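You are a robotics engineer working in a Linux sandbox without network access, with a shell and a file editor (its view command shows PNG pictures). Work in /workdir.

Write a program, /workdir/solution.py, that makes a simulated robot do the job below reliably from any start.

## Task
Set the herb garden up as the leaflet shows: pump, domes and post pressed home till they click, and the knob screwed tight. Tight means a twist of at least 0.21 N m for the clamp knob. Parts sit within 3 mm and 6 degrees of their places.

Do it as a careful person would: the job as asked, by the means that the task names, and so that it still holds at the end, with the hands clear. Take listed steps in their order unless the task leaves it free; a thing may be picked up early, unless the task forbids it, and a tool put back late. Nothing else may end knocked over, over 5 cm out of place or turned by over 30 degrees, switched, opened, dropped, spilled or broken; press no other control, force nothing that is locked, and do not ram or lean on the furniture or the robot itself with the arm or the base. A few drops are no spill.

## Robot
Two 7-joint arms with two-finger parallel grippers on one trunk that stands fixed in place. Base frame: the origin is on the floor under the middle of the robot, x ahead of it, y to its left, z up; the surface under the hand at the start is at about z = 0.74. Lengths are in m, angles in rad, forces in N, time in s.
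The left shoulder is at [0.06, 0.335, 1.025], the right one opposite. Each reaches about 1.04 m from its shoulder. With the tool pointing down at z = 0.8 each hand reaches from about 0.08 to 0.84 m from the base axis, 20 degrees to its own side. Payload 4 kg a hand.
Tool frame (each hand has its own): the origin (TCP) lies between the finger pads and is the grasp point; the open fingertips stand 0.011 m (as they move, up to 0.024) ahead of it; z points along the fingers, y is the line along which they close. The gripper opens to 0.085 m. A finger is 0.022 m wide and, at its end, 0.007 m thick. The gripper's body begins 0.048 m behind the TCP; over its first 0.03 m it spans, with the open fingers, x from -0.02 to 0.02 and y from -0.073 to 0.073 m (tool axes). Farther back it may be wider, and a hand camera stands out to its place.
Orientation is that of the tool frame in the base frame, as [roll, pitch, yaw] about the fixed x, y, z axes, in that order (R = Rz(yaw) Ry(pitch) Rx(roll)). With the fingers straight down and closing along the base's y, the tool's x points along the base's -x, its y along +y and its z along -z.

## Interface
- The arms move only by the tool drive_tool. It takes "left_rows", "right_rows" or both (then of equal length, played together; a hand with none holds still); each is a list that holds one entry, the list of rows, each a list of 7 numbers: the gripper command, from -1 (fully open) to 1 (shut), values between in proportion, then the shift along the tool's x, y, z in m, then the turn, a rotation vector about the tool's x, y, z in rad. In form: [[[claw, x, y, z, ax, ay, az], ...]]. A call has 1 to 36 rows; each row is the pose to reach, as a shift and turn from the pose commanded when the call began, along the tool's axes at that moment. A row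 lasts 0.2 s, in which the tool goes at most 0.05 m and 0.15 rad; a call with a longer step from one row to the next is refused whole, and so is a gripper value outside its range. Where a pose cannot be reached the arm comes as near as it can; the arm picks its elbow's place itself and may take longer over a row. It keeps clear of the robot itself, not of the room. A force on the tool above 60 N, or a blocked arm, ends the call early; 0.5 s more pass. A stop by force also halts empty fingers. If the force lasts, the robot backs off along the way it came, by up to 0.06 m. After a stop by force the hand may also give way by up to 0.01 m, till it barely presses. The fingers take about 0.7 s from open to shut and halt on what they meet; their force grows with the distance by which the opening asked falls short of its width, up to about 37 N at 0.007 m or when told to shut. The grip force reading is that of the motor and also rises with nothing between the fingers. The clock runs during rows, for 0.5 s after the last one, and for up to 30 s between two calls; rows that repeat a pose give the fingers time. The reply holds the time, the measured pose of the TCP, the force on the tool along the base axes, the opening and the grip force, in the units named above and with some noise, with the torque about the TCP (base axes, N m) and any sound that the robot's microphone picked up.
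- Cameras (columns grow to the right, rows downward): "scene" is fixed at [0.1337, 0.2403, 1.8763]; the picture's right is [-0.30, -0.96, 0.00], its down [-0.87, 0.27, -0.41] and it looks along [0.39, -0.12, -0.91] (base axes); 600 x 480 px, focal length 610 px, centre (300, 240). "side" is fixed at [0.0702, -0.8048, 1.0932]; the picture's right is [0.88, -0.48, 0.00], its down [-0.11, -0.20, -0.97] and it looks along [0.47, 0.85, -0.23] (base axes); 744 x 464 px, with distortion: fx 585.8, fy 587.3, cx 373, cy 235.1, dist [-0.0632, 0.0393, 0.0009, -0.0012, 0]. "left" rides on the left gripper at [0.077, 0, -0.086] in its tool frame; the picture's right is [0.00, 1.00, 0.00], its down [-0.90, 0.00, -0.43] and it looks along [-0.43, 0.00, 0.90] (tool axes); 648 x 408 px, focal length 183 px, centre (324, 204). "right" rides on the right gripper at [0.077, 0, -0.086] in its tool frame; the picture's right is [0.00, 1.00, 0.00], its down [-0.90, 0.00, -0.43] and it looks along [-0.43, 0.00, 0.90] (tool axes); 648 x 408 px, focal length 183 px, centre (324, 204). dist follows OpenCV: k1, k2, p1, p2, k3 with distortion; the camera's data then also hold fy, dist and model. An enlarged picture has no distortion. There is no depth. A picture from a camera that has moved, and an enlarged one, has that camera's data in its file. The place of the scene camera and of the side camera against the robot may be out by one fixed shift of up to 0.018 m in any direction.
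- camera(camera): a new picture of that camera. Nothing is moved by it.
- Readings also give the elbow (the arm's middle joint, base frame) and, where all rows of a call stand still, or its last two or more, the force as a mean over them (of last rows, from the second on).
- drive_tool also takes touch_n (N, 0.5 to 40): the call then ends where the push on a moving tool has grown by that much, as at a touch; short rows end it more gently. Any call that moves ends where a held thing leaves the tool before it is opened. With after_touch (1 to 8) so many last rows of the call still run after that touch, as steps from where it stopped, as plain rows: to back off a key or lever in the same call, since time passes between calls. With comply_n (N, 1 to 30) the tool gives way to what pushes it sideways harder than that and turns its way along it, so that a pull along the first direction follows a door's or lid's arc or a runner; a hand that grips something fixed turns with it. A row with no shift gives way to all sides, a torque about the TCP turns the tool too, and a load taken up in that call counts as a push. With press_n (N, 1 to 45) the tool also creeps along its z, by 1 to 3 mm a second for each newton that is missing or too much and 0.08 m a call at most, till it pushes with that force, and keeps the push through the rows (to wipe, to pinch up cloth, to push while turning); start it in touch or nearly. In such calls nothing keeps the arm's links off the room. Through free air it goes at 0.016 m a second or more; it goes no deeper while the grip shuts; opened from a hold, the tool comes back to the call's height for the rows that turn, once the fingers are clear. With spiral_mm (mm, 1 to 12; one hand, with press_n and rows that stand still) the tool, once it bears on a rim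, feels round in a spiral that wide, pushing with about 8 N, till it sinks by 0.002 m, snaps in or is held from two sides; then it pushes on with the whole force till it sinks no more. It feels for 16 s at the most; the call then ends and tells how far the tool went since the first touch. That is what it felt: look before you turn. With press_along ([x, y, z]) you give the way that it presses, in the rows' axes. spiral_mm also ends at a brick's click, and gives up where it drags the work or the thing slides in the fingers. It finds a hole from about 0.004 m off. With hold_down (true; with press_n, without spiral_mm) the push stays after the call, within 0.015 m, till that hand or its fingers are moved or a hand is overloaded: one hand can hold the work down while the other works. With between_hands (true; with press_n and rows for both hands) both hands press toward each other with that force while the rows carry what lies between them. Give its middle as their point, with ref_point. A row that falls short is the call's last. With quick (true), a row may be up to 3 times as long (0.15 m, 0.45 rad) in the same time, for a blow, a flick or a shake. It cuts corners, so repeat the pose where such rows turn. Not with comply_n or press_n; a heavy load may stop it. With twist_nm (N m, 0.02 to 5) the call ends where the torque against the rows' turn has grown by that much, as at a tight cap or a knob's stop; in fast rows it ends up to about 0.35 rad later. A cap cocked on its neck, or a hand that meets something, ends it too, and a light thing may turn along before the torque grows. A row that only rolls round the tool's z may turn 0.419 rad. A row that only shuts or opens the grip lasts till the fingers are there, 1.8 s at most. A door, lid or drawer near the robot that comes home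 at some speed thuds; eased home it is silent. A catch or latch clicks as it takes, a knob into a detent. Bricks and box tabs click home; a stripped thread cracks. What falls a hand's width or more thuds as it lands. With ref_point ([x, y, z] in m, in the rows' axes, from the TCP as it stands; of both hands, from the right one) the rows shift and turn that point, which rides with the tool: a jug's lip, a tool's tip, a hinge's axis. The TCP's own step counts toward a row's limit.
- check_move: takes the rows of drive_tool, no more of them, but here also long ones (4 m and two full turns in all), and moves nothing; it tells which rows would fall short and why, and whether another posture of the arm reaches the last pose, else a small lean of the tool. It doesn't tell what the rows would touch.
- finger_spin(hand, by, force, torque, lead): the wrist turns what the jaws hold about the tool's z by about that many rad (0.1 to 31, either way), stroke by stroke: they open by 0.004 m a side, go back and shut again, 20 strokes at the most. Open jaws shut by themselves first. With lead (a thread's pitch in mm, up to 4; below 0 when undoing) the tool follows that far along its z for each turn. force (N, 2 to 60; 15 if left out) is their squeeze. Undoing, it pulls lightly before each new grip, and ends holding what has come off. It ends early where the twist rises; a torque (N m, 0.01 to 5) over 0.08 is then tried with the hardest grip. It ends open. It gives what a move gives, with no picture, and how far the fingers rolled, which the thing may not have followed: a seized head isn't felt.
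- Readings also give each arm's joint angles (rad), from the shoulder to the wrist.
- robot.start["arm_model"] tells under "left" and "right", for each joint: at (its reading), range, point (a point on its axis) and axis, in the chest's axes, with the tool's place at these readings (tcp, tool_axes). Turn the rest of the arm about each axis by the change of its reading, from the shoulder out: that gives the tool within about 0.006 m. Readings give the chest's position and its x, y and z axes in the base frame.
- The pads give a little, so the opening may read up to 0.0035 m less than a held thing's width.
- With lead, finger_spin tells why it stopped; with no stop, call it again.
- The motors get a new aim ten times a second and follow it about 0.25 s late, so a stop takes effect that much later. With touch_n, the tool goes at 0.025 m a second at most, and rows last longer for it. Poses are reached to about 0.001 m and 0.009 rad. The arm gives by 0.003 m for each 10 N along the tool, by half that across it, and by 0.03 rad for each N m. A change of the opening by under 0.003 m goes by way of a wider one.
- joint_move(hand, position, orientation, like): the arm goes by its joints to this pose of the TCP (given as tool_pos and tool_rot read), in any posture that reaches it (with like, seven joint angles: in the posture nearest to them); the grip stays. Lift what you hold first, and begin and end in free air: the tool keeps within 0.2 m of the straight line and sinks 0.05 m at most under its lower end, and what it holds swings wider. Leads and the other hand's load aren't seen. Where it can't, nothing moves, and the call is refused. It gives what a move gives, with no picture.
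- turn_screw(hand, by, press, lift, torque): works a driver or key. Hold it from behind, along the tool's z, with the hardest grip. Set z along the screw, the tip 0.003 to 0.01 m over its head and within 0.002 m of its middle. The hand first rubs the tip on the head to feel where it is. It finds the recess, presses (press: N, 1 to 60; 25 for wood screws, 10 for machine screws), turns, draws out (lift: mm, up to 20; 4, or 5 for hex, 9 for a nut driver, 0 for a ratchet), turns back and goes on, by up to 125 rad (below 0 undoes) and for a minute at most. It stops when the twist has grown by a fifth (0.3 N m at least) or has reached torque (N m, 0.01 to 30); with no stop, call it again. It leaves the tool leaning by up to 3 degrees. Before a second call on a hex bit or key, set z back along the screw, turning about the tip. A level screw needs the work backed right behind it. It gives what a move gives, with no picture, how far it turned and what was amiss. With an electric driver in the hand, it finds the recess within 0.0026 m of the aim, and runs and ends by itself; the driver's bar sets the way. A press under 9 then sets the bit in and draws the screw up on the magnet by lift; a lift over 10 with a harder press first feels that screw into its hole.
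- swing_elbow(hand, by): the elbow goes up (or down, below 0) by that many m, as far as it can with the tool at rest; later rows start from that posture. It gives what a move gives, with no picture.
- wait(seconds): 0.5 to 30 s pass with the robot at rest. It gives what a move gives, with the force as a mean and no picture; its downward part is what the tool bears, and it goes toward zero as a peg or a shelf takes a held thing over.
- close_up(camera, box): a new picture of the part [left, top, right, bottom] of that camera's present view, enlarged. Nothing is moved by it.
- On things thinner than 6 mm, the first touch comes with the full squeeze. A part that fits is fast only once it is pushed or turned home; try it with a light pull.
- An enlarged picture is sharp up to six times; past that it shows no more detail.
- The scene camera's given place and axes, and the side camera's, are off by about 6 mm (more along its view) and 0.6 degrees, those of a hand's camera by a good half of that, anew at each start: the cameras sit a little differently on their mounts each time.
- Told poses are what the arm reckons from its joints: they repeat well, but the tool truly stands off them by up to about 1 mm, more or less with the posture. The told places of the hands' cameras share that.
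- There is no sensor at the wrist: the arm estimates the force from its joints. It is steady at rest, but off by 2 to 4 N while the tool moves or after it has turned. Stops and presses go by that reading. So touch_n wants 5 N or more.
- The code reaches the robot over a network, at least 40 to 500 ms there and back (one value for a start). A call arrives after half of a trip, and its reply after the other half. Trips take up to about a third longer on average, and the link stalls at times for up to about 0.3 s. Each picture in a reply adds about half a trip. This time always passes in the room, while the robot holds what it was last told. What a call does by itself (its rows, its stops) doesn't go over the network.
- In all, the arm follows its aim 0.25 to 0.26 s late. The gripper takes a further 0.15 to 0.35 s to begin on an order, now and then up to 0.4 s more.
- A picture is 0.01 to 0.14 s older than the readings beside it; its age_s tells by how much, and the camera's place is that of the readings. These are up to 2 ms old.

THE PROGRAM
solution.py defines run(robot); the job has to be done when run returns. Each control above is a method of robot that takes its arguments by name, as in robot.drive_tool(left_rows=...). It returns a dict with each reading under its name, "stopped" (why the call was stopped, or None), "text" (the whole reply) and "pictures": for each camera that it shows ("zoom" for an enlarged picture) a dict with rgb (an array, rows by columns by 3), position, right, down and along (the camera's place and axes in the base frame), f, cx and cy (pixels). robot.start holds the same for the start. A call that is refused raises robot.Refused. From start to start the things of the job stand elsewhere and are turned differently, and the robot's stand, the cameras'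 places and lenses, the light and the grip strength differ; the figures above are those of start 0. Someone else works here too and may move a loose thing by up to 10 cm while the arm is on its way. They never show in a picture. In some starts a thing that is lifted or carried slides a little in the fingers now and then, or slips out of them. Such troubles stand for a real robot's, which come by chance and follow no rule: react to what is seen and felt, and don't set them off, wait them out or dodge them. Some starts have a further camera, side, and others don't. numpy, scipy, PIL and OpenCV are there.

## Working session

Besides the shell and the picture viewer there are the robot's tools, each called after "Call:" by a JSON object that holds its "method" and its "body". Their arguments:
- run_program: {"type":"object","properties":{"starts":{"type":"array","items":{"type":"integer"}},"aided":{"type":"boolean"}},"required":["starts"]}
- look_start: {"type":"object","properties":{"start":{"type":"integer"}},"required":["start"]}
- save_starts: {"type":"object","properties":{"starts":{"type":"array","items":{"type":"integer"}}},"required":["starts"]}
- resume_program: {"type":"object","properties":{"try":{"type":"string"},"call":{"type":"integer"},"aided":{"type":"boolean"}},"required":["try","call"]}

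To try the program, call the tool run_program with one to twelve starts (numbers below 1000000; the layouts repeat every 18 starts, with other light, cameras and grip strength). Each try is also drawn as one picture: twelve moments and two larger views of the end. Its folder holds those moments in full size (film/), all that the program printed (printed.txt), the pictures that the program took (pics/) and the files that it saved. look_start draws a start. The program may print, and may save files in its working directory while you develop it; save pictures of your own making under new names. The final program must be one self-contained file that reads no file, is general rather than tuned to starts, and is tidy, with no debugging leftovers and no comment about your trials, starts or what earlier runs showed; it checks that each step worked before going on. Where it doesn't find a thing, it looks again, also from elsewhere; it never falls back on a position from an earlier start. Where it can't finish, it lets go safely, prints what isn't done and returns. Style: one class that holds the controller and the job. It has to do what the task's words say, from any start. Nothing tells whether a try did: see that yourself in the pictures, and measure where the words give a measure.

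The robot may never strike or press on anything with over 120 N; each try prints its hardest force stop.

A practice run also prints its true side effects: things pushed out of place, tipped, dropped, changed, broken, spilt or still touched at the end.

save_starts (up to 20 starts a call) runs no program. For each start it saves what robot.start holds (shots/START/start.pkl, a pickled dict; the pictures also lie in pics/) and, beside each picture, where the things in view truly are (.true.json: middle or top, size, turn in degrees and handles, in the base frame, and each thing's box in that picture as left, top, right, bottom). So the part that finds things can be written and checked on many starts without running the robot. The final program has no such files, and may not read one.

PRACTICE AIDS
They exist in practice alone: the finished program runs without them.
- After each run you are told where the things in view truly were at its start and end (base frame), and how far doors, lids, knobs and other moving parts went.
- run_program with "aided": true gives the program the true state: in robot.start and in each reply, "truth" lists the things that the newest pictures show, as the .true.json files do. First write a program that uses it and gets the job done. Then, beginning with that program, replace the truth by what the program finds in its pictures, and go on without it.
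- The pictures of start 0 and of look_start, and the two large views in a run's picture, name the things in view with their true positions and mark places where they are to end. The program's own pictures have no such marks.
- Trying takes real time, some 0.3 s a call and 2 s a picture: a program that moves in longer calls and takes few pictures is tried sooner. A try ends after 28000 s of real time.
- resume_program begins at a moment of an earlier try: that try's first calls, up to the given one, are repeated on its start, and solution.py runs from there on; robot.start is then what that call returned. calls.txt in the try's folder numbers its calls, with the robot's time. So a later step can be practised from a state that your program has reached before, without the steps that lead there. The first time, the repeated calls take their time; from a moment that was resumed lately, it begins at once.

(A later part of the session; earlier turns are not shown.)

```bash
cd /workdir && sed -n 1,400p src/50_robot.py
```

```text
# ---------------------------------------------------------------- the controller and the job

class Gardener:
    """Drives the arms and builds the garden. A setback is raised as a RuntimeError and tried again."""

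    def __init__(self, robot):
        self.robot = robot
        self.reading = robot.start
        self.openings = dict.fromkeys(SIDES, 0.0)
        self.slack = dict.fromkeys(SIDES, np.eye(4))        # from each tool to the pose that it was told
        self.mounts = dict.fromkeys([*SIDES, "scene"], np.eye(4))
        self.calibrated = False
        self.things = []            # what stands on the table, each with its kind and its frame
        self.load = None            # the transfer whose part is in the fingers
        self.astray = {}            # the kinds of which one may have fallen, and about where
        self.misses = []            # where a part was seen but could not be taken
        self.shunned = []           # the spare places that an arm did not get to
        self.stuck = set(SIDES)     # the arms that need a fresh posture
        self.clicked = False
        first, *self.to_do = leaflet_steps()
        self.built = [first]
        self.kinds = dict(KINDS)    # here the tank's kind grows with what is built into it
        self.tight = self.square = False
        self.patience = PATIENCE

    # ------------------------------------------------------------ moving

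    def tool(self, hand):
        turn = Rotation.from_euler("xyz", self.reading[f"{hand}_tool_rot"]).as_rotvec()
        return pose(self.reading[f"{hand}_tool_pos"], turn)

    def aim(self, hand):
        return self.tool(hand) @ self.slack[hand]

    def width(self, hand):
        return self.reading[f"{hand}_grip_width"]

    def miss(self, hand, goal):
        """How far the tool is from a pose, with a turn counted at a lever of 0.1 m."""
        error = inv(self.tool(hand)) @ goal
        return max(norm(error[:3, 3]), 0.1 * norm(turn_of(error)))

    def drive(self, hand, tools, **options):
        """Takes the tool through the poses; tells why it was stopped, if it was."""
        claw = 1 - 2 * min(self.openings[hand], WIDEST) / WIDEST
        for first in range(0, len(tools), 36):
            batch = tools[first:first + 36]
            before = self.tool(self.load.hand if self.load else hand)
            rows = np.array([(claw, *move[:3, 3], *turn_of(move)) for move in inv(self.aim(hand)) @ batch])
            self.reading = self.robot.drive_tool(**{f"{hand}_rows": [rows.round(6).tolist()]}, **options)
            arrived = self.miss(hand, batch[-1]) < 2 * MM
            self.slack[hand] = part_way(inv(self.tool(hand)) @ batch[-1], 0.7 if arrived else 0)
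            self.clicked |= any(sound in str(self.reading.get("heard")) for sound in ("snap", "click"))
            if self.load and self.width(self.load.hand) < self.load.grip.width - 5 * MM:
                name = self.load.part.kind.name
                self.astray[name], self.load = (before + self.tool(self.load.hand))[:3, 3] / 2, None
                raise RuntimeError(f"the {name} slipped out of the fingers")
            if self.reading["stopped"]:
                return self.reading["stopped"]
            if self.miss(hand, batch[-1]) > 0.02:
                return "out of reach"
        return None

    def grip(self, hand, opening):
        self.openings[hand] = opening
        self.drive(hand, [self.aim(hand)])
        self.drive(hand, [self.aim(hand)] * 2)

    def feel(self, hand, goal, force, step=5 * MM):
        """Goes straight and slowly toward a pose; tells whether a push of that force ended the move."""
        return bool(self.drive(hand, between(self.aim(hand), goal, step), touch_n=force))

    def shift(self, hand, goal):
        """Goes straight to a pose nearby, through free air."""
        for _ in range(2):
            stopped = self.drive(hand, between(self.aim(hand), goal, 0.015))
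            if not stopped:
                return
        self.stuck.add(hand)
        raise RuntimeError(f"the {hand} hand was stopped: {stopped}")

    def travel(self, hand, goal):
        """Goes to a pose by a way that clears everything, once the other hand has stood back."""
        for other in SIDES:
            if other != hand and self.miss(other, self.parking(other)) > 0.02:
                self.go(other, self.parking(other))
        if abs(self.reading[f"{hand}_joint angles"][2]) > 1.3 and not self.load:
            self.straighten(hand)
        self.go(hand, goal)

    def go(self, hand, goal):
        """Goes to a pose over everything in between; a stop for a part that was lost before is passed over."""
        load = self.load if self.load and self.load.hand == hand else None
        balls = hand_balls(load.grip.width if load else self.openings[hand], load)
        for _ in range(2):
            tools = route(hand, self.tool(hand), goal, balls, self.bodies(), 0.03 if load else 0.04)
            stopped = self.drive(hand, tools) if tools else "no free way"
            if not stopped:
                return
            if "left the tool" not in stopped:
                break
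        self.stuck.add(hand)
        raise RuntimeError(f"the {hand} hand did not get through: {stopped}")

    @staticmethod
    def parking(hand):
        return tool_pose((0.2, 0.6 * SIDES[hand], 1.1), 1.1 * SIDES[hand])

    def park(self):
        for hand in SIDES:
            if self.miss(hand, self.parking(hand)) > 0.02:
                self.go(hand, self.parking(hand))

    def straighten(self, hand):
        """Takes the hand high above everything, where the arm can swing into its plain posture, elbow up."""
        home = tool_pose((0.42, 0.38 * SIDES[hand], 1.14), 0)
        if self.things:
            self.attempt(self.go, hand, home)
        if self.tool(hand)[2, 3] < 1.1:
            inward = 0.15 * (SHOULDERS[hand] - self.tool(hand)[:3, 3])
            above = shifted(self.tool(hand), (*inward[:2], 1.12 - self.tool(hand)[2, 3]))
            self.drive(hand, between(self.aim(hand), above, 0.02), **({"touch_n": 15} if self.things else {}))
        self.stuck.discard(hand)
        if self.tool(hand)[2, 3] > 1.09:
            orientation = Rotation.from_matrix(home[:3, :3]).as_euler("xyz")
            self.reading = self.robot.joint_move(hand=hand, position=home[:3, 3].tolist(),
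                                                 orientation=orientation.tolist(), like=ELBOW_UP)

    # ------------------------------------------------------------ looking

    def named(self, name):
        return [thing for thing in self.things if thing.kind.name == name]

    @property
    def tank(self):
        if not self.named("tank"):
            raise RuntimeError("the tank is not in sight")
        return self.named("tank")[0]

    def bodies(self, *without):
        return [(thing.kind.body, thing.frame) for thing in self.things
                if not any(thing is other for other in without)]

    def forget(self, *things):
        self.things = [thing for thing in self.things if not any(thing is other for other in things)]

    def note(self, thing):
        self.things.append(thing)
        if is_packed(thing):
            self.forget(*self.named("block"))
            self.things.append(Record(kind=EMPTY_BLOCK, frame=thing.frame @ inv(IN_BLOCK)))

    def doubt(self, part):
        """Has the part looked for anew, from all sides."""
        self.forget(part)
        self.astray[part.kind.name] = middle_of(part)

    def lose(self, part):
        """As doubt, and the next sighting at that place counts for less."""
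        self.doubt(part)
        self.misses.append(middle_of(part))

    def look(self, hand, points=None, margin=15):
        """A view from the hand's camera, enlarged round the points if there are any."""
        if points is None:
            picture = self.robot.camera(camera=hand)["pictures"][hand]
        else:
            lens = self.robot.start["pictures"][hand]
            size = np.array(np.shape(lens["rgb"])[1::-1])
            local = carry(inv(self.tool(hand) @ HAND_CAMERA @ self.mounts[hand]), points)
            pixels = lens["f"] * local[:, :2] / np.maximum(local[:, 2:], MM) + (lens["cx"], lens["cy"])
            low, high = np.clip([pixels.min(axis=0) - margin, pixels.max(axis=0) + margin], 0, size)
            half = size / 2 * max(*(high - low) / size, 1 / 6)
            middle = np.clip((low + high) / 2, half, size - half)
            window = np.rint([*(middle - half), *(middle + half)]).astype(int).tolist()
            picture = self.robot.close_up(camera=hand, box=window)["pictures"]["zoom"]
        view = make_view(picture, self.mounts[hand])
        view.tool = view.frame @ inv(HAND_CAMERA @ self.mounts[hand])
        view.covers = [(gripper(round(self.width(hand), 3)), view.tool)]
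        return view

    def scene_picture(self):
        """The scene camera's picture at twice its size, pieced together, with both arms out of the way."""
        self.park()
        whole = self.robot.camera(camera="scene")["pictures"]["scene"]
        height, width = np.array(np.shape(whole["rgb"])[:2]) // 2
        rgb = cv2.resize(np.asarray(whole["rgb"], np.float32), None, fx=2, fy=2)
        for left, top in product((0, width), (0, height)):
            window = np.array([left, top, left + width, top + height]).tolist()
            tile = self.robot.close_up(camera="scene", box=window)["pictures"]["zoom"]["rgb"]
            tile = cv2.resize(np.asarray(tile, np.float32), (2 * width, 2 * height))
            quarter = rgb[2 * top:2 * (top + height), 2 * left:2 * (left + width)]
            quarter[:] = tile * np.median((quarter + 1) / (tile + 1), axis=(0, 1))
        return {**whole, "rgb": rgb, **{key: 2 * whole[key] for key in ("f", "cx", "cy")}}

    @staticmethod
    def nearer_hand(point):
        return min(SIDES, key=lambda hand: norm(point - SHOULDERS[hand]))

    def look_round(self, hand, points, margin):
        """Views of the points from one side, from the front and from the other side."""
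        x, y, _ = points.mean(axis=0) - SHOULDERS[hand]
        bearing = upright(SHOULDERS[hand] * (1, 1, 0), np.arctan2(y, x))
        radius = np.clip(np.hypot(x, y) - 0.1, 0.25, 0.58)
        for side in (SIDES[hand], 0, -SIDES[hand]):
            self.travel(hand, bearing @ tool_pose((radius, 0.07 * side, 1.05), 1.3 * side, 0 if side else radius))
            yield self.look(hand, points, margin)

    def missing(self, names=KINDS):
        """For each kind of which some are unaccounted for, how many."""
        away = [step.kind.name for step in self.built[1:]] + ([self.load.part.kind.name] if self.load else [])
        counts = {name: KINDS[name].count - away.count(name) - len(self.named(name)) for name in names}
        return {name: count for name, count in counts.items() if count > 0}

    def check_things(self, view, wanted=None):
        """Measures again the wanted part and whatever else the view shows well; forgets what is gone."""
        for thing in [thing for thing in self.things if thing.kind.grips]:
            kind, own = (PACKED_POST, self.named("block")) if is_packed(thing) else (thing.kind, [])
            views = covered([view], self.bodies(thing, *own))
            sharp = norm(thing.frame[:3, 3] - view.eye) / view.f < 1.8 * MM
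            if thing is wanted or sharp and colour_share(views, kind, thing.frame)[1] > 0.75:
                thing.frame, score = settle(views, kind, thing.frame, 12 * MM, whole=False)
                self.forget(thing)
                if score > STILL_THERE:
                    self.note(thing)

    def sightings(self, views, kind, area, count, fallen):
        """The likeliest things of a kind in the views, each with its score."""
        seats = [self.tank.frame @ step.seat @ step.sag for step in self.next_steps()
                 if step.kind is kind and len(views) > 1 and self.named("tank")]
        hits = search(covered(views, self.bodies()), kind, area, count, fallen, seats)
        if kind.name == "post":
            for frame, score in search(covered(views, self.bodies(*self.named("block"))), PACKED_POST, area):
                _, own = settle(covered(views, [(BLOCK, frame @ inv(IN_BLOCK))]), kind, frame, 3 * MM, whole=False)
                hits.append((frame, min(score, own) + 0.05))
        things = [(Record(kind=kind, frame=frame), score) for frame, score in hits]
        return best_first([(thing, score - 0.07 * sum(norm(middle_of(thing) - miss) < 0.015 for miss in self.misses))
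                           for thing, score in things])[:count]

    def find(self, views, kind, area, needed, count=1):
        """Notes the things of a kind that show well enough: in one view if they stand, in several however they lie."""
        for thing, score in self.sightings(views, kind, area, count, len(views) > 1):
            if score > needed:
                self.note(thing)

    def glance(self, view, area, names=KINDS):
        """Finds missing parts in a single view, unless they may have fallen."""
        for name, count in self.missing(names).items():
            if name == "tank" or name not in self.astray:
                self.find([view], self.kinds[name], area, FOUND if name == "tank" else SURE, count)

    def likely_spots(self, scene, names):
        """Where to look for the missing parts, the likeliest spot first, each with the score needed there."""
        hints = [(spot, FOUND) for spot in self.astray.values()]
        for name in self.missing(names):
            hints += [(middle_of(thing), score)
                      for thing, score in self.sightings([scene], self.kinds[name], WORK_AREA, 3, True)]
        spots = [spot for spot, _ in best_first(hints)]
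        for needed, spots in ((SURE, spots), (SURE - 0.08, spots), (SURE, list(grid(WORK_AREA + (0.12, 0), 0.22)))):
            while spots:
                yield spots[0], needed
                spots = [spot for spot in spots if norm((spot - spots[0])[:2]) > 0.09]

    def survey(self, names=KINDS):
        """Accounts for every part: from the scene camera, else by looking round one spot after another."""
        if not self.missing(names):
            return
        scene = make_view(self.scene_picture(), self.mounts["scene"])
        self.check_things(scene)
        self.glance(scene, WORK_AREA, names)
        for spot, needed in self.likely_spots(scene, names):
            if not self.missing(names):
                return
            area, hand = area_round(spot, 0.13), self.nearer_hand(spot)
            self.openings[hand] = WIDEST
            views = list(self.look_round(hand, np.array(list(product(*area, (TABLE, TABLE + 0.08)))), 5))
            self.check_things(views[1])
            for name, count in self.missing(names).items():
                self.find(views, self.kinds[name], area, needed, count)
        if self.missing(names):
            self.patience -= PATIENCE // 2
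            raise RuntimeError("not found: " + ", ".join(self.missing(names)))

    def calibrate_hand(self, hand):
        """Finds how the hand's camera sits, from its shut fingers and from three views of the tank."""
        self.openings[hand], sightings = 0, []
        for view in self.look_round(hand, carry(self.tank.frame, TANK.corners), 30):
            for frame, score in search([view], self.tank.kind, area_round(self.tank.frame[:3, 3], 0.09)):
                if score > FOUND:
                    self.tank.frame = frame
                    sightings.append((view, TANK, fit([view], TANK, frame, [0.01] * 3 + [0.015] * 3)[0], None))
        view = self.look(hand, carry(self.tool(hand), SHUT_FINGERS.corners))
        view.covers = [(KNUCKLES, view.tool)]
        guesses = [view.tool @ pose(MM * np.array(shift)) for shift in product((-4, 4), (-4, 4), (-9, -3, 3, 9))]
        seen, _ = best_first([fit([view], SHUT_FINGERS, guess, [8 * MM] * 3 + [0.006] * 3, tolerance=0.15 * MM)
                              for guess in guesses])[0]
        mount, tank, error = solve_mount(sightings + [(view, SHUT_FINGERS, seen, view.tool)], self.tank.frame)
        if len(sightings) < 2 or error > 0.0018:
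            raise RuntimeError(f"the views of the {hand} camera do not agree")
        self.mounts[hand] = mount
        self.tank.frame = upright((*tank[:2, 3], TABLE), yaw_of(tank))

    def calibrate(self):
        """Finds how all three cameras sit on their mounts, and then where everything stands."""
        self.things, self.mounts = [], dict.fromkeys(self.mounts, np.eye(4))
        view = make_view(self.scene_picture())
        for kind in (STANDING_LEAFLET, KINDS["tank"]):
            self.find([view], kind, WORK_AREA, FOUND)
        self.survey(["tank"])
        for hand in SIDES:
            self.calibrate_hand(hand)
        picture = self.scene_picture()
        view = make_view(picture)
        for frame, score in search([view], self.tank.kind, area_round(self.tank.frame[:3, 3], 0.09)):
            if score > STILL_THERE:
                sight = pose(frame[:3, 3], turn_of(view.frame))
                seen, _ = fit([view], TANK, frame, [0.015, 0.015, 0.04] + [0.01] * 3, sight, 1.2 * MM)
                self.mounts["scene"] = solve_mount([(view, TANK, seen, self.tank.frame)])[0]
        self.things, self.calibrated = [self.tank], True
        view = make_view(picture, self.mounts["scene"])
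        self.find([view], STANDING_LEAFLET, WORK_AREA, FOUND)
        self.glance(view, WORK_AREA)

    # ------------------------------------------------------------ handling parts

    def take(self, transfer):
        """Looks at the part from above and grips it; False if things have moved, so that the plan is void."""
        hand, part = transfer.hand, transfer.part
        self.openings[hand] = transfer.opening
        self.travel(hand, over(part.frame @ transfer.grasp, HOVER))
        view, planned = self.look(hand), part.frame
        self.check_things(view, part)
        if self.missing() or norm((part.frame - planned)[:3, 3]) > 6 * MM:
            self.glance(view, area_round(planned[:3, 3], 0.2))
            return False
        goal = part.frame @ transfer.grasp
        self.shift(hand, over(goal, HOVER - 10 * MM))
        blocked = self.feel(hand, over(goal, 5 * MM), 12) or self.feel(hand, goal, 12, 2 * MM)
        if not blocked:
            self.grip(hand, 0)
        if blocked or abs(self.width(hand) - transfer.grip.width) > 3.5 * MM:
            self.lose(part)
            self.let_go(hand, transfer.opening)
            raise RuntimeError(f"the fingers did not get hold of the {part.kind.name}")
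        return True

    def lift(self, transfer):
        self.load = transfer
        self.forget(transfer.part)
        self.shift(transfer.hand, raised(self.tool(transfer.hand), HOVER))

    def let_go(self, hand, opening, height=HOVER):
        self.load = None
        self.grip(hand, opening)
        self.shift(hand, raised(self.tool(hand), height))

    def measure_load(self, view):
        """Finds how the part sits in the fingers; it may have slid, or turned between the pads."""
        def fit_from(angle, slide, sink, turn):
            start = pivot @ pose(turn=(0, angle, 0)) @ inv(pivot) @ view.tool @ load.hold
            return fit([view], load.part.kind.body, start, (slide, 0.5 * MM, sink, 0.015, turn, 0.015), pivot, 0.4 * MM)

        load = self.load
        pivot = pose(carry(view.tool @ load.hold, load.grip.point), turn_of(view.tool))
        close = fit_from(0, 1.5 * MM, 0.5 * MM, min(0.03, 1.5 * MM / load.grip.point[2]))
        wide = best_first([fit_from(angle, 8 * MM, 8 * MM, 0.1) for angle in np.linspace(-0.3, 0.3, 5)])[0]
        frame, score = wide if wide[1] > close[1] + 0.06 else close
        if score > STILL_THERE:
            load.hold = inv(view.tool) @ frame

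    def move_aside(self, part, keep_free=()):
        """Stands a part on a free place or, failing that, lays it there; False if no hand can get at it."""
        obstacles = self.bodies(part)
        for rest in part.kind.rests:
            places, surcharges = spare_places(part, rest, [*obstacles, *keep_free, *self.shunned])
            transfer = best_transfer(part, places, obstacles, HOVER, surcharges)
            if transfer:
                if self.take(transfer):
                    self.lift(transfer)
                    self.set_down(transfer.target)
                return True
        return False

    def make_room(self, part):
        """Moves the nearest loose part out of the way of the hand that is to take this one."""
        middle = middle_of(part)
        loose = [thing for thing in self.things if thing.kind.grips and thing is not part and thing is not self.tank]
        gaps = [distance_to(thing.kind.body, thing.frame, [middle])[0] for thing in loose]
        if not any(self.move_aside(loose[i], [(ELBOW_ROOM, pose(middle))]) for i in np.argsort(gaps) if gaps[i] < 0.1):
            self.lose(part)
            raise RuntimeError(f"no hand can get at the {part.kind.name}")

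    def unload(self):
        """Puts the held part on the handiest free place, if need be just as it hangs from upright fingers."""
        load, kind, obstacles = self.load, self.load.part.kind, self.bodies()
        rests = [*kind.rests, on_table(kind.body, tool_pose((0, 0, 0), 0) @ load.hold)]
        spare = [spare_places(load.part, rest, obstacles + self.shunned) for rest in rests]
        if kind.name == "post" and not self.shunned:
```

```bash
cd /workdir && sed -n 401,900p src/50_robot.py; cat devtail.py
```

```text
            spare = [(turned(block.frame @ IN_BLOCK, 4), 0) for block in self.named("block")] + spare
        for places, surcharges in spare:
            costs = effort(load.hand, places @ inv(load.hold), load.grip.width + WIDER_TO_LEAVE, obstacles, HOVER)
            if np.isfinite(costs.min()):
                self.set_down(places[np.argmin(costs + surcharges)])
                self.doubt(load.part)
                return
        raise RuntimeError(f"there is no place to set the {kind.name} down")

    def set_down(self, place):
        load, hand = self.load, self.load.hand
        self.shunned.append((DOME, pose(place[:3, 3])))
        self.travel(hand, raised(place @ inv(load.hold), HOVER))
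        self.measure_load(self.look(hand, carry(self.tool(hand) @ load.hold, load.part.kind.body.corners)))
        goal = place @ inv(load.hold)
        self.shift(hand, raised(goal, 35 * MM))
        self.feel(hand, raised(goal, -6 * MM), 7, 2 * MM)
        load.part.frame = place
        self.note(load.part)
        self.let_go(hand, load.grip.width + WIDER_TO_TAKE)
        self.shunned.pop()

    # ------------------------------------------------------------ the tank

    def within_reach(self, hand, frame, points):
        """Whether upright fingers easily get to the points of a tank that stands at that pose."""
        wrists = carry(frame, points) + WRIST_TO_TCP * UP
        return norm(wrists - SHOULDERS[hand], axis=1).max() < 0.715

    def plan_pull(self, hand, points):
        """The shortest slide of the tank that brings the points within reach, and the parts in its way."""
        tank, options = self.tank, []
        others = [(thing, carry(thing.frame, thing.kind.body.points[::5])) for thing in self.things if thing is not tank]
        for angle in np.radians(np.arange(90, 271, 10)):
            way = [shifted(tank.frame, length * np.array([np.cos(angle), np.sin(angle), 0]))
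                   for length in np.arange(0, 0.3, 0.01)]
            count = next((k + 2 for k, frame in enumerate(way) if self.within_reach(hand, frame, points)), 0)
            in_way = []
            for thing, outline in others if count else ():
                gaps = [distance_to(TANK, frame, outline).min() for frame in way[:count]]
                if min(gaps) < min(12 * MM, gaps[0] - 2 * MM):
                    in_way.append(thing)
            if count and all(thing.kind.grips for thing in in_way):
                cost = 0.01 * count + sum(0.05 + thing.kind.body.radius for thing in in_way)
                options.append((cost + 0.01 * abs(angle - np.pi), way[:count], in_way))
        if not options:
            raise RuntimeError("the tank can't be brought within reach")
        return min(options, key=lambda option: option[0])[1:]

    def pull_tank(self, hand, points):
        """One move toward having the tank within reach: clears a part out of its way, or slides it nearer."""
        tank = self.tank
        way, in_way = self.plan_pull(hand, points)
        if in_way:
            self.move_aside(in_way[0], [(TANK, frame) for frame in way[::-2]])
            return
        transfer = best_transfer(tank, np.array(way[-1:]), self.bodies(tank), HOVER)
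        if not transfer:
            raise RuntimeError("no hand can get at the tank")
        if self.take(transfer):
            hand = transfer.hand
            self.feel(hand, shifted(self.tool(hand), (way[-1] - way[0])[:3, 3]), 30)
            tank.frame = shifted(tank.frame, (self.tool(hand) @ transfer.hold - tank.frame)[:3, 3] * (1, 1, 0))
            self.let_go(hand, transfer.opening)
            self.check_things(self.look(hand), tank)

    # ------------------------------------------------------------ seating parts

    def viewpoint(self, step, seat):
        """A tool pose above and beside the seat from which the camera sees past the held part to it."""
        load, tank = self.load, self.tank.frame
        rim = carry(tank @ step.host.seat, step.host.kind.body.points)
        rim = rim[distance_to(step.kind.body, tank @ seat, rim) < 8 * MM]
        above = raised(tank @ seat @ inv(load.hold), step.lift)
        offsets = np.vstack([ring(radius, 0, count=12) for radius in (20, 45, 75)])
        tools = np.array([shifted(above, offset) for offset in offsets])
        gaps = clearances(hand_balls(load.grip.width, load), tools, self.bodies()).min(axis=1)
        costs = 0.1 * strain(load.hand, tools) + 0.1 * excess(gaps, 12 * MM, 5 * MM) + 4 * norm(offsets, axis=1)
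        for k, tool in enumerate(tools):
            covers = [(step.kind.body, tool @ load.hold), (gripper(load.grip.width), tool)] + self.bodies()
            costs[k] -= in_sight(rim, covers, (tool @ HAND_CAMERA)[:3, 3]).mean()
        return (tools[costs.argmin()] if np.isfinite(costs.min()) else above), rim

    def measure_seat(self, view, step):
        """The tank's pose as the step's seat has it: the part that bears the seat has some play."""
        tank, host = self.tank, step.host
        views = covered([view], [(step.kind.body, view.tool @ self.load.hold)] + self.bodies(tank))
        tank.frame, score = settle(views, tank.kind, tank.frame, 8 * MM, whole=False)
        if score < STILL_THERE:
            return None
        if host.host is None:
            return tank.frame
        rest = [(other.kind.body, tank.frame @ other.seat) for other in self.built if other is not host]
        play = (2 * MM, 2 * MM, 0, 0, 0, 0.01 if host.kind.name == "deck" else 0)
        frame, score = fit(covered(views, rest), host.kind.body, tank.frame @ host.seat, play)
        return frame @ inv(host.seat) if score > STILL_THERE else tank.frame

    def find_tank_again(self):
        """Looks for the tank from the scene camera, with the part still in the hand."""
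        tank, view = self.tank, make_view(self.scene_picture(), self.mounts["scene"])
        for frame, score in search(covered([view], self.bodies(tank)), tank.kind, area_round(tank.frame[:3, 3], 0.2)):
            if score > FOUND:
                tank.frame = frame

    def push_home(self, step, goal):
        """Lowers the held part, feels round if it catches on a rim, and presses it; True once it is home."""
        def caught():
            return not self.clicked and (self.tool(hand) - goal)[2, 3] > step.home

        hand, self.clicked = self.load.hand, False
        if not self.feel(hand, raised(goal, step.entry), 8, 3 * MM):
            self.feel(hand, raised(goal, -6 * MM), 7, 1.5 * MM)
        if step.kind.body.radius < LONG and caught():
            down = -self.aim(hand)[2, :3]
            self.drive(hand, [self.aim(hand)] * 2, press_n=9, spiral_mm=4, press_along=down.tolist())
        for k in range(1, 15):      # a long part would lever the hand round if it were slid: it is lifted between tries
            if step.kind.body.radius > LONG and caught():
                beside = shifted(goal, 0.75 * MM * k ** 0.5 * np.array([np.cos(2.4 * k), np.sin(2.4 * k), 0]))
                lifted = raised(self.tool(hand), 3 * MM)
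                above = raised(beside, (lifted - goal)[2, 3])
                self.drive(hand, [lifted, lifted, above])
                self.feel(hand, raised(beside, -6 * MM), 10 if step.kind.clicks else 7, 1.5 * MM)
        for force in (14, 22, 30):
            deeper = raised(self.tool(hand), -(6 + 0.4 * force) * MM)
            if not step.kind.clicks or self.clicked or caught() or not self.feel(hand, deeper, force, 2 * MM):
                break
        return self.clicked if step.kind.clicks else abs((self.tool(hand) - goal)[2, 3]) < step.home

    def seat_load(self, step):
        """Brings the held part to its seat, with fresh measurements for each try, and leaves it there."""
        load, hand = self.load, self.load.hand
        seat = inv(self.tank.frame) @ load.target
        seat = max(turned(step.seat, step.kind.symmetry), key=lambda copy: np.sum(copy[:3, :3] * seat[:3, :3]))
        for _ in range(4):
            tool, rim = self.viewpoint(step, seat)
            self.travel(hand, tool)
            view = self.look(hand, np.vstack([rim, carry(tool @ load.hold, step.kind.body.corners)]), margin=30)
            self.measure_load(view)
            tank = self.measure_seat(view, step)
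            if tank is None:
                self.find_tank_again()
                continue
            goal = tank @ seat @ inv(load.hold)
            self.shift(hand, raised(goal, step.lift))
            if self.push_home(step, goal):
                self.let_go(hand, load.grip.width + WIDER_TO_LEAVE, max(step.lift, 0.04))
                return tank @ seat @ step.sag
            self.shift(hand, raised(goal, step.lift))
        raise RuntimeError(f"the {step.kind.name} does not go onto its seat")

    def check_seated(self, hand, step, place):
        """Makes sure by sight that a part which gives no click has stayed where it was left."""
        view = self.look(hand, carry(place, step.kind.body.corners), margin=25)
        spread = (1.5 * MM, 1.5 * MM, 6 * MM, 0.08, 0.08, 0.03)
        frame, score = fit(covered([view], self.bodies()), step.kind.body, place, spread)
        too_high = step.kind.body.radius > LONG and (frame - place)[2, 3] > 4 * MM
        if step.doubts < 2 and (score < FOUND or too_high):
            step.doubts += 1
            self.astray[step.kind.name] = place[:3, 3]
            raise RuntimeError(f"the {step.kind.name} does not sit as it should")

    def note_built(self, step):
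        self.to_do = [other for other in self.to_do if other is not step]
        self.built.append(step)
        self.patience, self.astray, self.misses = PATIENCE, {}, []
        closed = any(other.kind.name == "deck" for other in self.built)
        body = joined([(other.kind.body, other.seat @ other.sag) for other in self.built])
        grips = KINDS["tank"].grips[:1 if closed else None]
        self.tank.kind = self.kinds["tank"] = kind_of("tank", body, grips=grips)

    def next_steps(self):
        """The leaflet's next step, for each seat that it has left."""
        return [step for step in self.to_do if step.kind is self.to_do[0].kind]

    def advance(self):
        """One move toward the leaflet's next step: on the tank, on the part's way, or the step itself."""
        self.survey()
        name, tank = self.to_do[0].kind.name, self.tank
        if name in UPRIGHT_WORK:
            carried, points = UPRIGHT_WORK[name]
            hand = "left" if self.named(carried)[0].frame[1, 3] > 0 else "right"
            if not self.within_reach(hand, tank.frame, points):
                self.pull_tank(hand, points)
                return
        step = min(self.next_steps(), key=lambda step: (tank.frame @ step.seat)[1, 3])
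        part = min(self.named(name), key=lambda thing: (stands(thing.frame), thing.frame[1, 3]))
        seats, transfer = turned(tank.frame @ step.seat, part.kind.symmetry), None
        if stands(part.frame) or name == "post":
            transfer = best_transfer(part, seats, self.bodies(part), step.lift)
        if not transfer:
            if not self.move_aside(part):
                self.make_room(part)
        elif self.take(transfer):
            self.lift(transfer)
            place = self.seat_load(step)
            if not step.kind.clicks:
                self.check_seated(transfer.hand, step, place)
            self.note_built(step)

    def tighten(self):
        """Spins the knob down its stud until the twist is well above what the leaflet asks."""
        step = self.built[-1]
        knob, grip = self.tank.frame @ step.seat, step.kind.grips[0]
        hand = self.nearer_hand(knob[:3, 3])
        x, y, _ = knob[:3, 3] - SHOULDERS[hand]
        grasp = inv(knob) @ tool_pose(knob[:3, 3] + fingertip(grip.width) * UP, np.arctan2(y, x))
        self.openings[hand] = grip.width + WIDER_TO_TAKE
        self.travel(hand, raised(knob @ grasp, 0.035))
        view = self.look(hand, carry(knob, KNOB.corners), margin=30)
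        knob, score = settle([view], step.kind, knob, 6 * MM)
        if score < STILL_THERE:
            raise RuntimeError("the knob is not on its stud")
        for _ in range(7):
            self.feel(hand, knob @ grasp, 12)
            self.reading = self.robot.finger_spin(hand=hand, by=25, force=20, torque=TWIST, lead=1.0)
            if "torque" in (self.reading["stopped"] or ""):
                self.tight = True
                break
        self.let_go(hand, self.openings[hand], 0.03)
        if not self.tight:
            raise RuntimeError("the knob does not get tight")

    def measure_hood(self):
        """The hood's pose, and the turn about the post that would set it square to the tank."""
        tank, (*rest, step, knob) = self.tank, self.built
        hand = self.nearer_hand(tank.frame[:3, 3])
        x, y, _ = tank.frame[:3, 3] - SHOULDERS[hand]
        bearing = upright(SHOULDERS[hand] * (1, 1, 0), np.arctan2(y, x))
        self.travel(hand, bearing @ tool_pose((min(np.hypot(x, y) - 0.06, 0.55), 0.06 * SIDES[hand], 1.1), SIDES[hand]))
        view = self.look(hand, carry(tank.frame, tank.kind.body.corners))
        pivot, spread = tank.frame @ knob.seat, (5 * MM, 5 * MM, 0, 0, 0, 0.1)
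        hood, hood_score = fit([view], HOOD, tank.frame @ step.seat, spread, pivot)
        covers = [(HOOD, hood)] + [(other.kind.body, tank.frame @ other.seat) for other in rest[1:]]
        frame, score = fit(covered([view], covers), TANK, tank.frame, spread, pivot)
        if min(score, hood_score) < STILL_THERE:
            self.find_tank_again()
            raise RuntimeError("the hood is not where it was left")
        tank.frame = frame
        return hood, yaw_of(inv(hood) @ frame)

    def square_hood(self):
        """Turns the hood back if the knob has taken it along; the knob then has to be tightened again."""
        frame, angle = self.measure_hood()
        self.square = abs(angle) < ASKEW
        if self.square:
            return
        hood = Record(kind=changed(KINDS["hood"], grips=KINDS["hood"].grips[1:]), frame=frame)
        transfer = best_transfer(hood, frame[None], self.bodies(), HOVER)
        if not transfer:
            raise RuntimeError("no hand can get at the hood")
        if self.take(transfer):
            hand, pivot, self.tight = transfer.hand, self.tank.frame @ self.built[-1].seat, False
            turn = upright((0, 0, 0), angle + np.sign(angle) * ARM_GIVE)
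            self.feel(hand, pivot @ turn @ inv(pivot) @ self.aim(hand), 12)
            self.let_go(hand, transfer.opening)

    # ------------------------------------------------------------ the job

    def next_move(self):
        if self.stuck:
            self.straighten(min(self.stuck))
        elif self.load:
            self.unload()
        elif not self.calibrated:
            self.calibrate()
        elif self.to_do:
            self.advance()
        elif not self.tight:
            self.tighten()
        else:
            self.square_hood()

    def attempt(self, move, *arguments):
        try:
            move(*arguments)
        except (RuntimeError, self.robot.Refused) as setback:
            print("Setback:", setback)

    def run(self):
        while not self.square and self.patience > 0:
            self.patience -= 1
            self.attempt(self.next_move)
        for _ in range(3):
            if self.load:
                self.attempt(self.unload)
        self.attempt(self.park)
        left = [step.kind.name for step in self.to_do]
        left += ["tightening the knob"] * (not self.tight) + ["setting the hood square"] * (not self.square)
        print("Not done: " + ", ".join(left) if left else "Done: all parts are home and the knob is tight.")


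def run(robot):
    Gardener(robot).run()


# ======================= dev logging =======================
_DROPS = {}; _SHARE = (0.0, 0.4); _SEED = 0  #CONFIG
import sys, time, functools, pickle
np.set_printoptions(precision=3, suppress=True, linewidth=200)
_G = {'truth': [], 'n': 0, 'pics': {}}
def _p(f): return '[%.1f %.1f %.1f|y%.1f l%.1f]' % (*(f[:3, 3] / MM), np.degrees(yaw_of(f)), np.degrees(np.arccos(np.clip(f[2, 2], -1, 1))))
def _d(f): return '(%.1f %.1f %.1f|%.1f %.1f %.1f)' % (*(f[:3, 3] / MM), *np.degrees(turn_of(f)))
def _true(name, body, f):
    if name == 'tank': body = TANK
    c = carry(f, body.middle); L = [t for t in _G['truth'] if t['name'].split()[-1] == name]
    if not L: return ''
    t = min(L, key=lambda t: norm(c - t['centre'])); e = (c - t['centre']) / MM; k = KINDS[name].symmetry if name in KINDS else 4
    return ' ERR(%.1f %.1f %.1f%s tilt%s)' % (*e, ' y%.1f' % np.degrees(wrap((yaw_of(f) - np.radians(t['yaw'])) * k) / k) if k < ROUND else '', t['tilt'])
class _R:
    def __init__(s, r): s._r = r; s.start = r.start; s.Refused = r.Refused
    def __getattr__(s, n):
        def f(**kw):
            g = _G['g']
            if n == 'drive_tool' and g.load and _G.get('drop') and 'touch_n' not in kw and len(kw.get(g.load.hand + '_rows', [[]])[0]) > 5:
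                _G['drop'] -= 1
                if not _G['drop']:
                    rows = kw[g.load.hand + '_rows'][0]; k = int(_RND.uniform(*_SHARE) * len(rows)); print('  INJECT', g.load.part.kind.name, k, len(rows))
                    op = 1 - 2 * (g.load.grip.width + 0.012) / WIDEST
                    s._r.drive_tool(**{g.load.hand + '_rows': [rows[:k] + [[op] + r[1:] for r in (rows[k:k + 4] + rows[-1:] * 4)[:4]]]}); _G['n'] += 1
                    for _ in range(2): s._r.drive_tool(**{g.load.hand + '_rows': [[[op] + [0] * 6]]}); _G['n'] += 1
                    kw = {g.load.hand + '_rows': [[[1] + [0] * 6]]}
            r = getattr(s._r, n)(**kw); _G['n'] += 1
            if r.get('pictures'): _G['truth'] = r.get('truth', []); _G['pic'] = _G['n']; g = _G['g']; _G['pics'][_G['n']] = dict(truth=_G['truth'], camera=kw['camera'], mounts=dict(g.mounts), things=[(t.kind.name, t.frame) for t in g.things], widths={h: g.width(h) for h in SIDES}, hold=g.load and g.load.hold, built=[(b.kind.name, b.seat) for b in g.built])
            if 'time' in r: _G['t'] = r['time']
            if n not in ('camera', 'close_up'):
                h = kw.get('hand') or [k[:-5] for k in kw if k.endswith('_rows')][0]
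                x = [l.replace('the force on the tool changed by as much as was asked', 'TOUCH').split('; the commanded')[0][:250] for l in r['text'].split('\n') if not l.startswith(('left_', 'right_', 'time', 'chest')) and 'joints allow' not in l]
                print('      #%d t%.1f %s %s' % (_G['n'], r['time'], h[0], n[:5]), len(kw.get(h + '_rows', [[]])[0]), kw.get('touch_n', 'SPIRAL' if 'spiral_mm' in kw else ''), r[h + '_tool_pos'], 'F', r[h + '_contact_force'], 'w', r[h + '_grip_width'], 'q', np.round(r[h + '_joint angles'], 1), *x)
            return r
        return f
def _wrap(name, before=None, after=None):
    fn = getattr(Gardener, name)
    def g(self, *a, **k):
        c = before(self, *a) if before else None
        r = fn(self, *a, **k)
        if after: after(self, r, c, *a)
        return r
    setattr(Gardener, name, g)
_names = {id(v): k for k, v in list(globals().items()) if isinstance(v, Record) and hasattr(v, 'solids')}
_ml = Gardener.measure_load
def _measure_load(s, view):
    _G['quiet'] = 1; _G['scores'] = []; h = s.load.hold; _ml(s, view); _G['quiet'] = 0; k = s.load.part.kind
    print('   load', k.name, 'pic', _G.get('pic'), '%.2f/%.2f' % (_G['scores'][0], max(_G['scores'][1:])), _d(inv(h) @ s.load.hold), _true(k.name, k.body, view.tool @ s.load.hold))
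Gardener.measure_load = _measure_load
_fit, _settle, _search, _bt, _sm = fit, settle, search, best_transfer, solve_mount
def fit(views, body, frame, *a, **k):
    r = _fit(views, body, frame, *a, **k); n = _names.get(id(body), 'tank').lower(); _G.setdefault('scores', []).append(r[1])
    if not _G.get('quiet'): print('   fit', n, 'pic', _G.get('pic'), '%.2f' % r[1], _d(inv(frame) @ r[0]), _true(n, body, r[0]))
    return r
def settle(view, kind, frame, *a, **k):
    q = _G.get('quiet'); _G['quiet'] = 1; r = _settle(view, kind, frame, *a, **k); _G['quiet'] = q
    if not q: print('   settle', kind.name, 'pic', _G.get('pic'), '%.2f' % r[1], 'col %.2f %.2f' % colour_share(view, kind, r[0]), _d(inv(frame) @ r[0]), _true(kind.name, kind.body, r[0]))
    return r
def search(view, kind, *a, **k):
    t = time.process_time(); _G['quiet'] = 1; r = _search(view, kind, *a, **k); _G['quiet'] = 0
    print('   search', kind.name, 'x%d' % len(view), 'pic', _G.get('pic'), *['%.2f%s%s' % (s, _p(f), _true(kind.name, kind.body, f) if _G['g'].calibrated else '') for f, s in r], '%.1fs' % (time.process_time() - t)); return r
def best_transfer(part, *a):
    t = time.process_time(); r = _bt(part, *a)
    if r:
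        g = part.frame @ r.grasp; e = r.target @ inv(r.hold)
        print('  PLAN', part.kind.name, _p(part.frame), r.hand, 'grip', r.grip.point / MM, 'head %.0f>%.0f tilt %.0f>%.0f' % tuple(np.degrees([heading_of(g), heading_of(e), np.arcsin(g[2, 0]), np.arcsin(e[2, 0])])), 'to', _p(r.target), 'cost %.1f %.1fs' % (r.cost, time.process_time() - t), '#%d' % _G['n'])
    else: print('  PLAN', part.kind.name, _p(part.frame), 'NONE')
    return r
def solve_mount(*a):
    r = _sm(*a); print('  MOUNT', _d(r[0]), 'err %.2f' % (r[2] * 1000)); return r
_wrap('push_home', None, lambda s, r, c, step, goal, *a: print('  PUSH', step.kind.name, r, 'click', s.clicked, 'off', _d(inv(goal @ s.load.hold) @ s.tool(s.load.hand) @ s.load.hold), '#%d t%.0f' % (_G['n'], _G['t'])))
_wrap('take', None, lambda s, r, c, t: print('  TAKE', r, 'w %.1f' % (s.width(t.hand) / MM)))
def _scene(s, r, c):
    if s.calibrated:
        print('  TRUTH', s.missing(), *[(t['name'].split()[-1], t['centre'], t['tilt'], t['foot_top_z'][0]) for t in _G['truth'] if t['name'].split()[-1] in s.missing() or t['tilt'] > 4 and 'leaf' not in t['name']])
_wrap('scene_picture', None, _scene)
def _lift(s, t):
    n = t.part.kind.name
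    if _DROPS.get(n, 0) > 0 and stands(t.part.frame) and _G.get('dropped') != len(s.built): _DROPS[n] -= 1; _G["drop"] = 2; _G["dropped"] = len(s.built)
    else: _G["drop"] = 0
_wrap('lift', _lift)
_wrap('measure_hood', None, lambda s, r, c: print('  HOOD %.1f' % -np.degrees(r[1])))
def run(robot):
    global _RND; _RND = np.random.default_rng(int(robot.start['left_tool_pos'][0] * 1e4) + _SEED)
    out = sys.stdout; sys.stdout = open('log.txt', 'w', buffering=1)
    g = _G['g'] = Gardener(_R(robot))
    try:
        g.run()
    finally: pickle.dump(_G['pics'], open('dev.pkl', 'wb')); print('END left', [s.kind.name for s in g.to_do], 'tight', g.tight, 'cpu %.0f' % time.process_time()); sys.stdout = out
```

```bash
cd /workdir && ls; ls runs 2>/dev/null | tail -20; cat tools/show.py; cat tools/ed.py; cat dev.py; cat tools/sum.py
```

```text
base0.py
build.sh
dev.py
devtail.py
exp1.py
exp2.py
pics
runs
shots
solution.py
src
src_ctx3
src_ctx4
start0
tools
v
019_start14
019_start15
020_start10
020_start11
020_start12
020_start13
020_start14
020_start15
020_start16
020_start17
021_start12
021_start14
021_start5
021_start6
022_start5
023_start5
024_start12
024_start14
024_start3
024_start6
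"usage: show.py run cols call..."
import sys; sys.path.insert(0,'/workdir')
from dev import *
run=glob.glob(f'runs/{sys.argv[1]}*')[0] if not os.path.isdir('runs/'+sys.argv[1]) else 'runs/'+sys.argv[1]
P=pics_of(run); cs=[int(a) for a in sys.argv[3:]]; cols=int(sys.argv[2])
sheet([pic(P[c])['rgb'] for c in cs],'v/s.png',cols,(648,408) if cols<3 else (500,315),cs)
class F:
    def __init__(s,p): s.p='/workdir/'+p; s.s=open(s.p).read()
    def __enter__(s): return s
    def __exit__(s,t,*a):
        if t is None: open(s.p,'w').write(s.s)
    def rep(s,a,b):
        assert s.s.count(a)==1,(s.s.count(a),a); s.s=s.s.replace(a,b)
    def span(s,a,b,new):
        i=s.s.index(a); j=s.s.index(b,i) if b else len(s.s); s.s=s.s[:i]+new+s.s[j:]
import os; os.environ["OPENBLAS_NUM_THREADS"]="1"; os.environ["OMP_NUM_THREADS"]="1"
import glob,json,os,sys
from PIL import Image
for _f in sorted(glob.glob('/workdir/src/*.py')): exec(compile(open(_f).read(),_f,'exec'))
np.set_printoptions(precision=4,suppress=True,linewidth=170)
CAMF=np.eye(4); CAMF[:3,3]=[0.0768,0,-0.0865]; CAMF[:3,:3]=Rotation.from_matrix(np.array([[0,1,0],[-0.90283,0,-0.43],[-0.43,0,0.90283]]).T).as_matrix()
def pic(f):
    p=json.load(open(f[:-4]+'.json')); p['rgb']=np.array(Image.open(f).convert('RGB')); return p
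def draw(view,items,k=2,crop=False,gamma=1):
    im=cv2.resize((255*(view.rgb/255)**gamma).astype(np.uint8),None,fx=k,fy=k,interpolation=cv2.INTER_CUBIC); A=[]
    for (body,fr),c in zip(items,[(255,0,0),(0,255,255),(255,255,0),(255,0,255)]*9):
        P,_=visible_edges(view,body,fr)
        for u in (project(view,carry(fr,P))+0.5)*k-0.5: cv2.circle(im,(int(u[0]*16),int(u[1]*16)),12,c,-1,cv2.LINE_AA,4); A.append(u)
    if crop and A:
        lo=np.maximum(np.min(A,0)-30,0).astype(int); hi=(np.max(A,0)+30).astype(int); im=im[lo[1]:hi[1],lo[0]:hi[0]]
    return im
def sheet(ims,out,cols=3,size=(640,400),labels=None):
    rows=(len(ims)+cols-1)//cols; M=np.zeros((rows*size[1],cols*size[0],3),np.uint8)
    for i,im in enumerate(ims):
        s=min(size[0]/im.shape[1],size[1]/im.shape[0]); im=cv2.resize(im,(int(im.shape[1]*s),int(im.shape[0]*s)),interpolation=cv2.INTER_AREA if s<1 else cv2.INTER_CUBIC)
        y,x=(i//cols)*size[1],(i%cols)*size[0]; M[y:y+im.shape[0],x:x+im.shape[1]]=im
        if labels: cv2.putText(M,str(labels[i]),(x+3,y+14),0,0.5,(255,0,255),1,cv2.LINE_AA)
    Image.fromarray(M).save(out)
def backp(view,uv,fr=np.eye(4),axis=2,val=0):
    "pixel -> point (mm) on plane axis=val (mm) of frame fr"
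    e=carry(inv(fr),view.eye); d=fr[:3,:3].T@view.frame[:3,:3]@np.r_[(np.array(uv)-view.centre)/view.f,1]
    return ((e+d*(val*MM-e[axis])/d[axis])/MM).round(2)
def rect(view,fr,a0,a1,b0,b1,val,axis=2,ppm=8,grid=5,stretch=True):
    "rectified picture of a plane of frame fr with mm ticks"
    a=np.arange(a0,a1,1/ppm); b=np.arange(b1,b0,-1/ppm); A,B=np.meshgrid(a,b); L=[A,B]; L.insert(axis,np.full_like(A,val))
    im=sample(view.rgb,project(view,carry(fr,np.stack(L,-1)*MM)))
    if stretch: lo,hi=np.percentile(im,[1,99]); im=np.clip((im-lo)/(hi-lo),0,1)**stretch*255
    im=np.ascontiguousarray(im.astype(np.uint8))
    for x in range(int(np.ceil(a0/grid))*grid,int(a1),grid):
        u=int(round((x-a0)*ppm)); cv2.putText(im,str(x),(u-8,im.shape[0]-4),0,0.35,(255,0,255),1,cv2.LINE_AA)
        for y in range(int(np.ceil(b0/grid))*grid,int(b1),grid):
            v=int(round((b1-y)*ppm)); cv2.drawMarker(im,(u,v),(255,0,0),0,3); cv2.putText(im,str(y),(0,v+4),0,0.35,(255,0,255),1)
    return im
def peaks(view,fr,p0,p1,thr=0.02,w=2):
    "edge positions (mm) along a line in frame fr"
    p0=np.array(p0,float);p1=np.array(p1,float); n=int(norm(p1-p0)*10); ax=np.argmax(abs(p1-p0))
    P=p0+(p1-p0)*np.linspace(0,1,n+1)[:,None]; uv=project(view,carry(fr,P*MM)); d=uv[-1]-uv[0]; ppm=norm(d)/n; d/=norm(d)
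    c=np.mean([sample(view.rgb,(uv+k*d[::-1]*(1,-1))[None]) for k in range(-w,w+1)],0)[0]; s=max(0.7/ppm,1)
    lv=ndimage.gaussian_filter1d(c,4*s,axis=0); g=ndimage.gaussian_filter1d(c,s,axis=0,order=1)*2.5*np.hypot(s,1.1/ppm)
    m=norm(tones_of(lv+.01*g)-tones_of(lv),axis=-1)*100
    return ' '.join('%.1f(%.2f)'%(P[i,ax],m[i]) for i in range(2,n-1) if m[i]>thr and m[i]==m[max(0,i-4):i+5].max())
def mosaic(files):
    P=[pic(f) for f in files]; p=dict(P[0]); p['rgb']=np.vstack([np.hstack([P[0]['rgb'],P[1]['rgb']]),np.hstack([P[2]['rgb'],P[3]['rgb']])]); return p
OFFS={'tank':.018,'hood':.030}
def true_things(T):
    out=[]
    for t in T:
        n=t['name'].split()[-1]; f=upright([*t['centre'][:2],t['foot_top_z'][0]],np.radians(t['yaw']))@pose((0,-OFFS.get(n,0),0)); out.append((n,f))
    return out
def scene_of(s):
    if s<=10: return mosaic(sorted(glob.glob(f'runs/010_start{s}/pics/*zoom.png'))[4:]), json.load(open(f'runs/010_start{s}/truth.json'))
    P=[pic(f) for f in sorted(glob.glob(f'runs/011_start{s}/pics/*zoom.png'))[2:6]]; p=dict(P[0]); im=np.zeros((952,1190,3),np.uint8)
    for q in P:
        x,y=int(round(p['cx']-q['cx'])),int(round(p['cy']-q['cy'])); im[y:y+480,x:x+600]=q['rgb']
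    p['rgb']=im; return p, json.load(open(f'runs/011_start{s}/truth.json'))
def pics_of(run):
    calls=[int(l.split()[0]) for l in open(f'{run}/calls.txt') if l.split() and l.split()[-1] in('camera','close_up')]
    files=sorted([f for f in glob.glob(f'{run}/pics/*.png') if not os.path.basename(f).startswith('000_')],key=lambda f:int(os.path.basename(f).split('_')[0]))
    assert len(calls)==len(files),(len(calls),len(files))
    return dict(zip(calls,files))
import pickle
class Run:
    def __init__(s,name): s.d='runs/'+name; s.files=pics_of(s.d); s.info=pickle.load(open(s.d+'/dev.pkl','rb')); s.mounts=s.info[max(s.info)]['mounts']
    def view(s,c):
        i=s.info[c]; h=i['camera']; v=make_view(pic(s.files[c]),s.mounts[h]); v.cam=h
        if h in SIDES: v.tool=v.frame@inv(HAND_CAMERA@s.mounts[h]); v.covers=[(gripper(round(i['widths'][h],3)),v.tool)]
        return v
    def true(s,c,name): return [f for n,f in true_things(s.info[c]['truth']) if n==name]
def _bodies(R,c,skip=()):
    I=R.info[c]; B={**{k:K.body for k,K in KINDS.items()},'block':BLOCK,'leaflet':LEAFLET}; B['tank']=joined([(B[n],s) for n,s in I['built']])
    return [(B[n],f) for n,f in I['things'] if n not in skip]
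def _scene(R,c):
    P=[pic(R.files[c+k]) for k in range(5)]; p={**P[0],'rgb':np.vstack([np.hstack([P[1]['rgb'],P[3]['rgb']]),np.hstack([P[2]['rgb'],P[4]['rgb']])]),**{k:2*P[0][k] for k in('f','cx','cy')}}
    return make_view(p,R.mounts['scene'])
Run.bodies=_bodies; Run.scene=_scene; Run.scenes=lambda R:[c for c in sorted(R.info) if R.info[c]['camera']=='scene'][::5]
import sys,re,glob
V=int(sys.argv[2]) if len(sys.argv)>2 else 14
for r in sorted(glob.glob(f'/workdir/runs/{sys.argv[1]}'+('' if 'start' in sys.argv[1] else '*')),key=lambda r:int(r.split('start')[1])):
    print('==',r.split('/')[-1],end=' '); out=[]; t0=p0=None; last=''; n=0; sp=0; inj=0; plan=''
    for l in open(r+'/log.txt'):
        l=l.strip()
        if l.startswith('#'):
            last=l; n+=' 7 [' in l or ' 10 [' in l; sp+='SPIRAL' in l
            if 'limit' in l or 'reach' in l or 'blocked' in l: out.append('\n  '+re.sub(r' (q|F) \[[^]]*\]','',l)[:200]+'\n')
        m=re.match(r'#(\d+) t([\d.]+).*?(\[.*?\])',last)
        if l.startswith('PLAN') and 'NONE' not in l: plan=re.match(r'PLAN (\w+) .*? l(\d+).*tilt (\S+) to \[\S+ \S+ (\d+).*l(\d+)',l)
        if l.startswith('TAKE'):
            t0=float(m[2]); p0=eval(m[3]); n=sp=0
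            if 'False' in l: out.append('?')
            elif plan[1]=='tank': out.append('pull')
            elif int(plan[2])>8 or int(plan[4])<745: out.append('(%s l%s>%s t%s)'%(plan[1],plan[2],plan[5],plan[3]))
        if l.startswith('PUSH'): w=l.split(); out.append(w[1][:2].upper()+('' if w[2]=='True' else '-FAIL#'+m[1])+(f'*{n}' if n>1 else '')+'@'*sp); n=sp=0
        if l.startswith('PLAN') and 'NONE' in l: out.append('none:'+l.split()[1])
        if l.startswith('HOOD'): out.append('yaw'+l[5:])
        if l.startswith('INJECT'): inj=1
        if l.startswith('Setback'):
            x=' dt %.1f d %s'%(float(m[2])-t0,[round((a-b)*1000) for a,b in zip(eval(m[3]),p0)]) if 'slipped' in l and not inj else ''
            out.append(f'\n  #{m[1]} '+l[9:].replace('slipped out of the fingers','DROP' if inj else 'SLIP').replace('the ','').replace('fingers did not get hold of','miss')[:90]+x); inj=0
        if l.startswith('TRUTH'):
            for a in re.findall(r"\('(\w+)', \[(.*?)\], (\d+), ([\d.]+)\)",l):
                if int(a[2])>4: out.append('<%s %s l%s>'%(a[0],a[1].replace('0.','').replace(',',''),a[2]))
        if l.startswith('search') and ' x3 ' in l:
            a=re.match(r'search (.*) x3 pic (\d+) (?:(\S+)\[.*?l(\d+).*?\](?: ERR\((\S+) (\S+) (\S+))?)?',l)
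            out.append('{%s@%s %s'%(a[1][:3],a[2],a[3])+(' l%s e%.0f}'%(a[4],sum(float(x or 0)**2 for x in a.groups()[4:])**.5) if a[3] else '}'))
        if l.startswith(('END','Trace')): out.append(l[:150].replace("'",''))
    L=' '.join(out).split('\n'); print('\n'.join(x[:420] for x in (L if len(L)<=V else L[:V-1]+['  ...']+L[-1:])))
```

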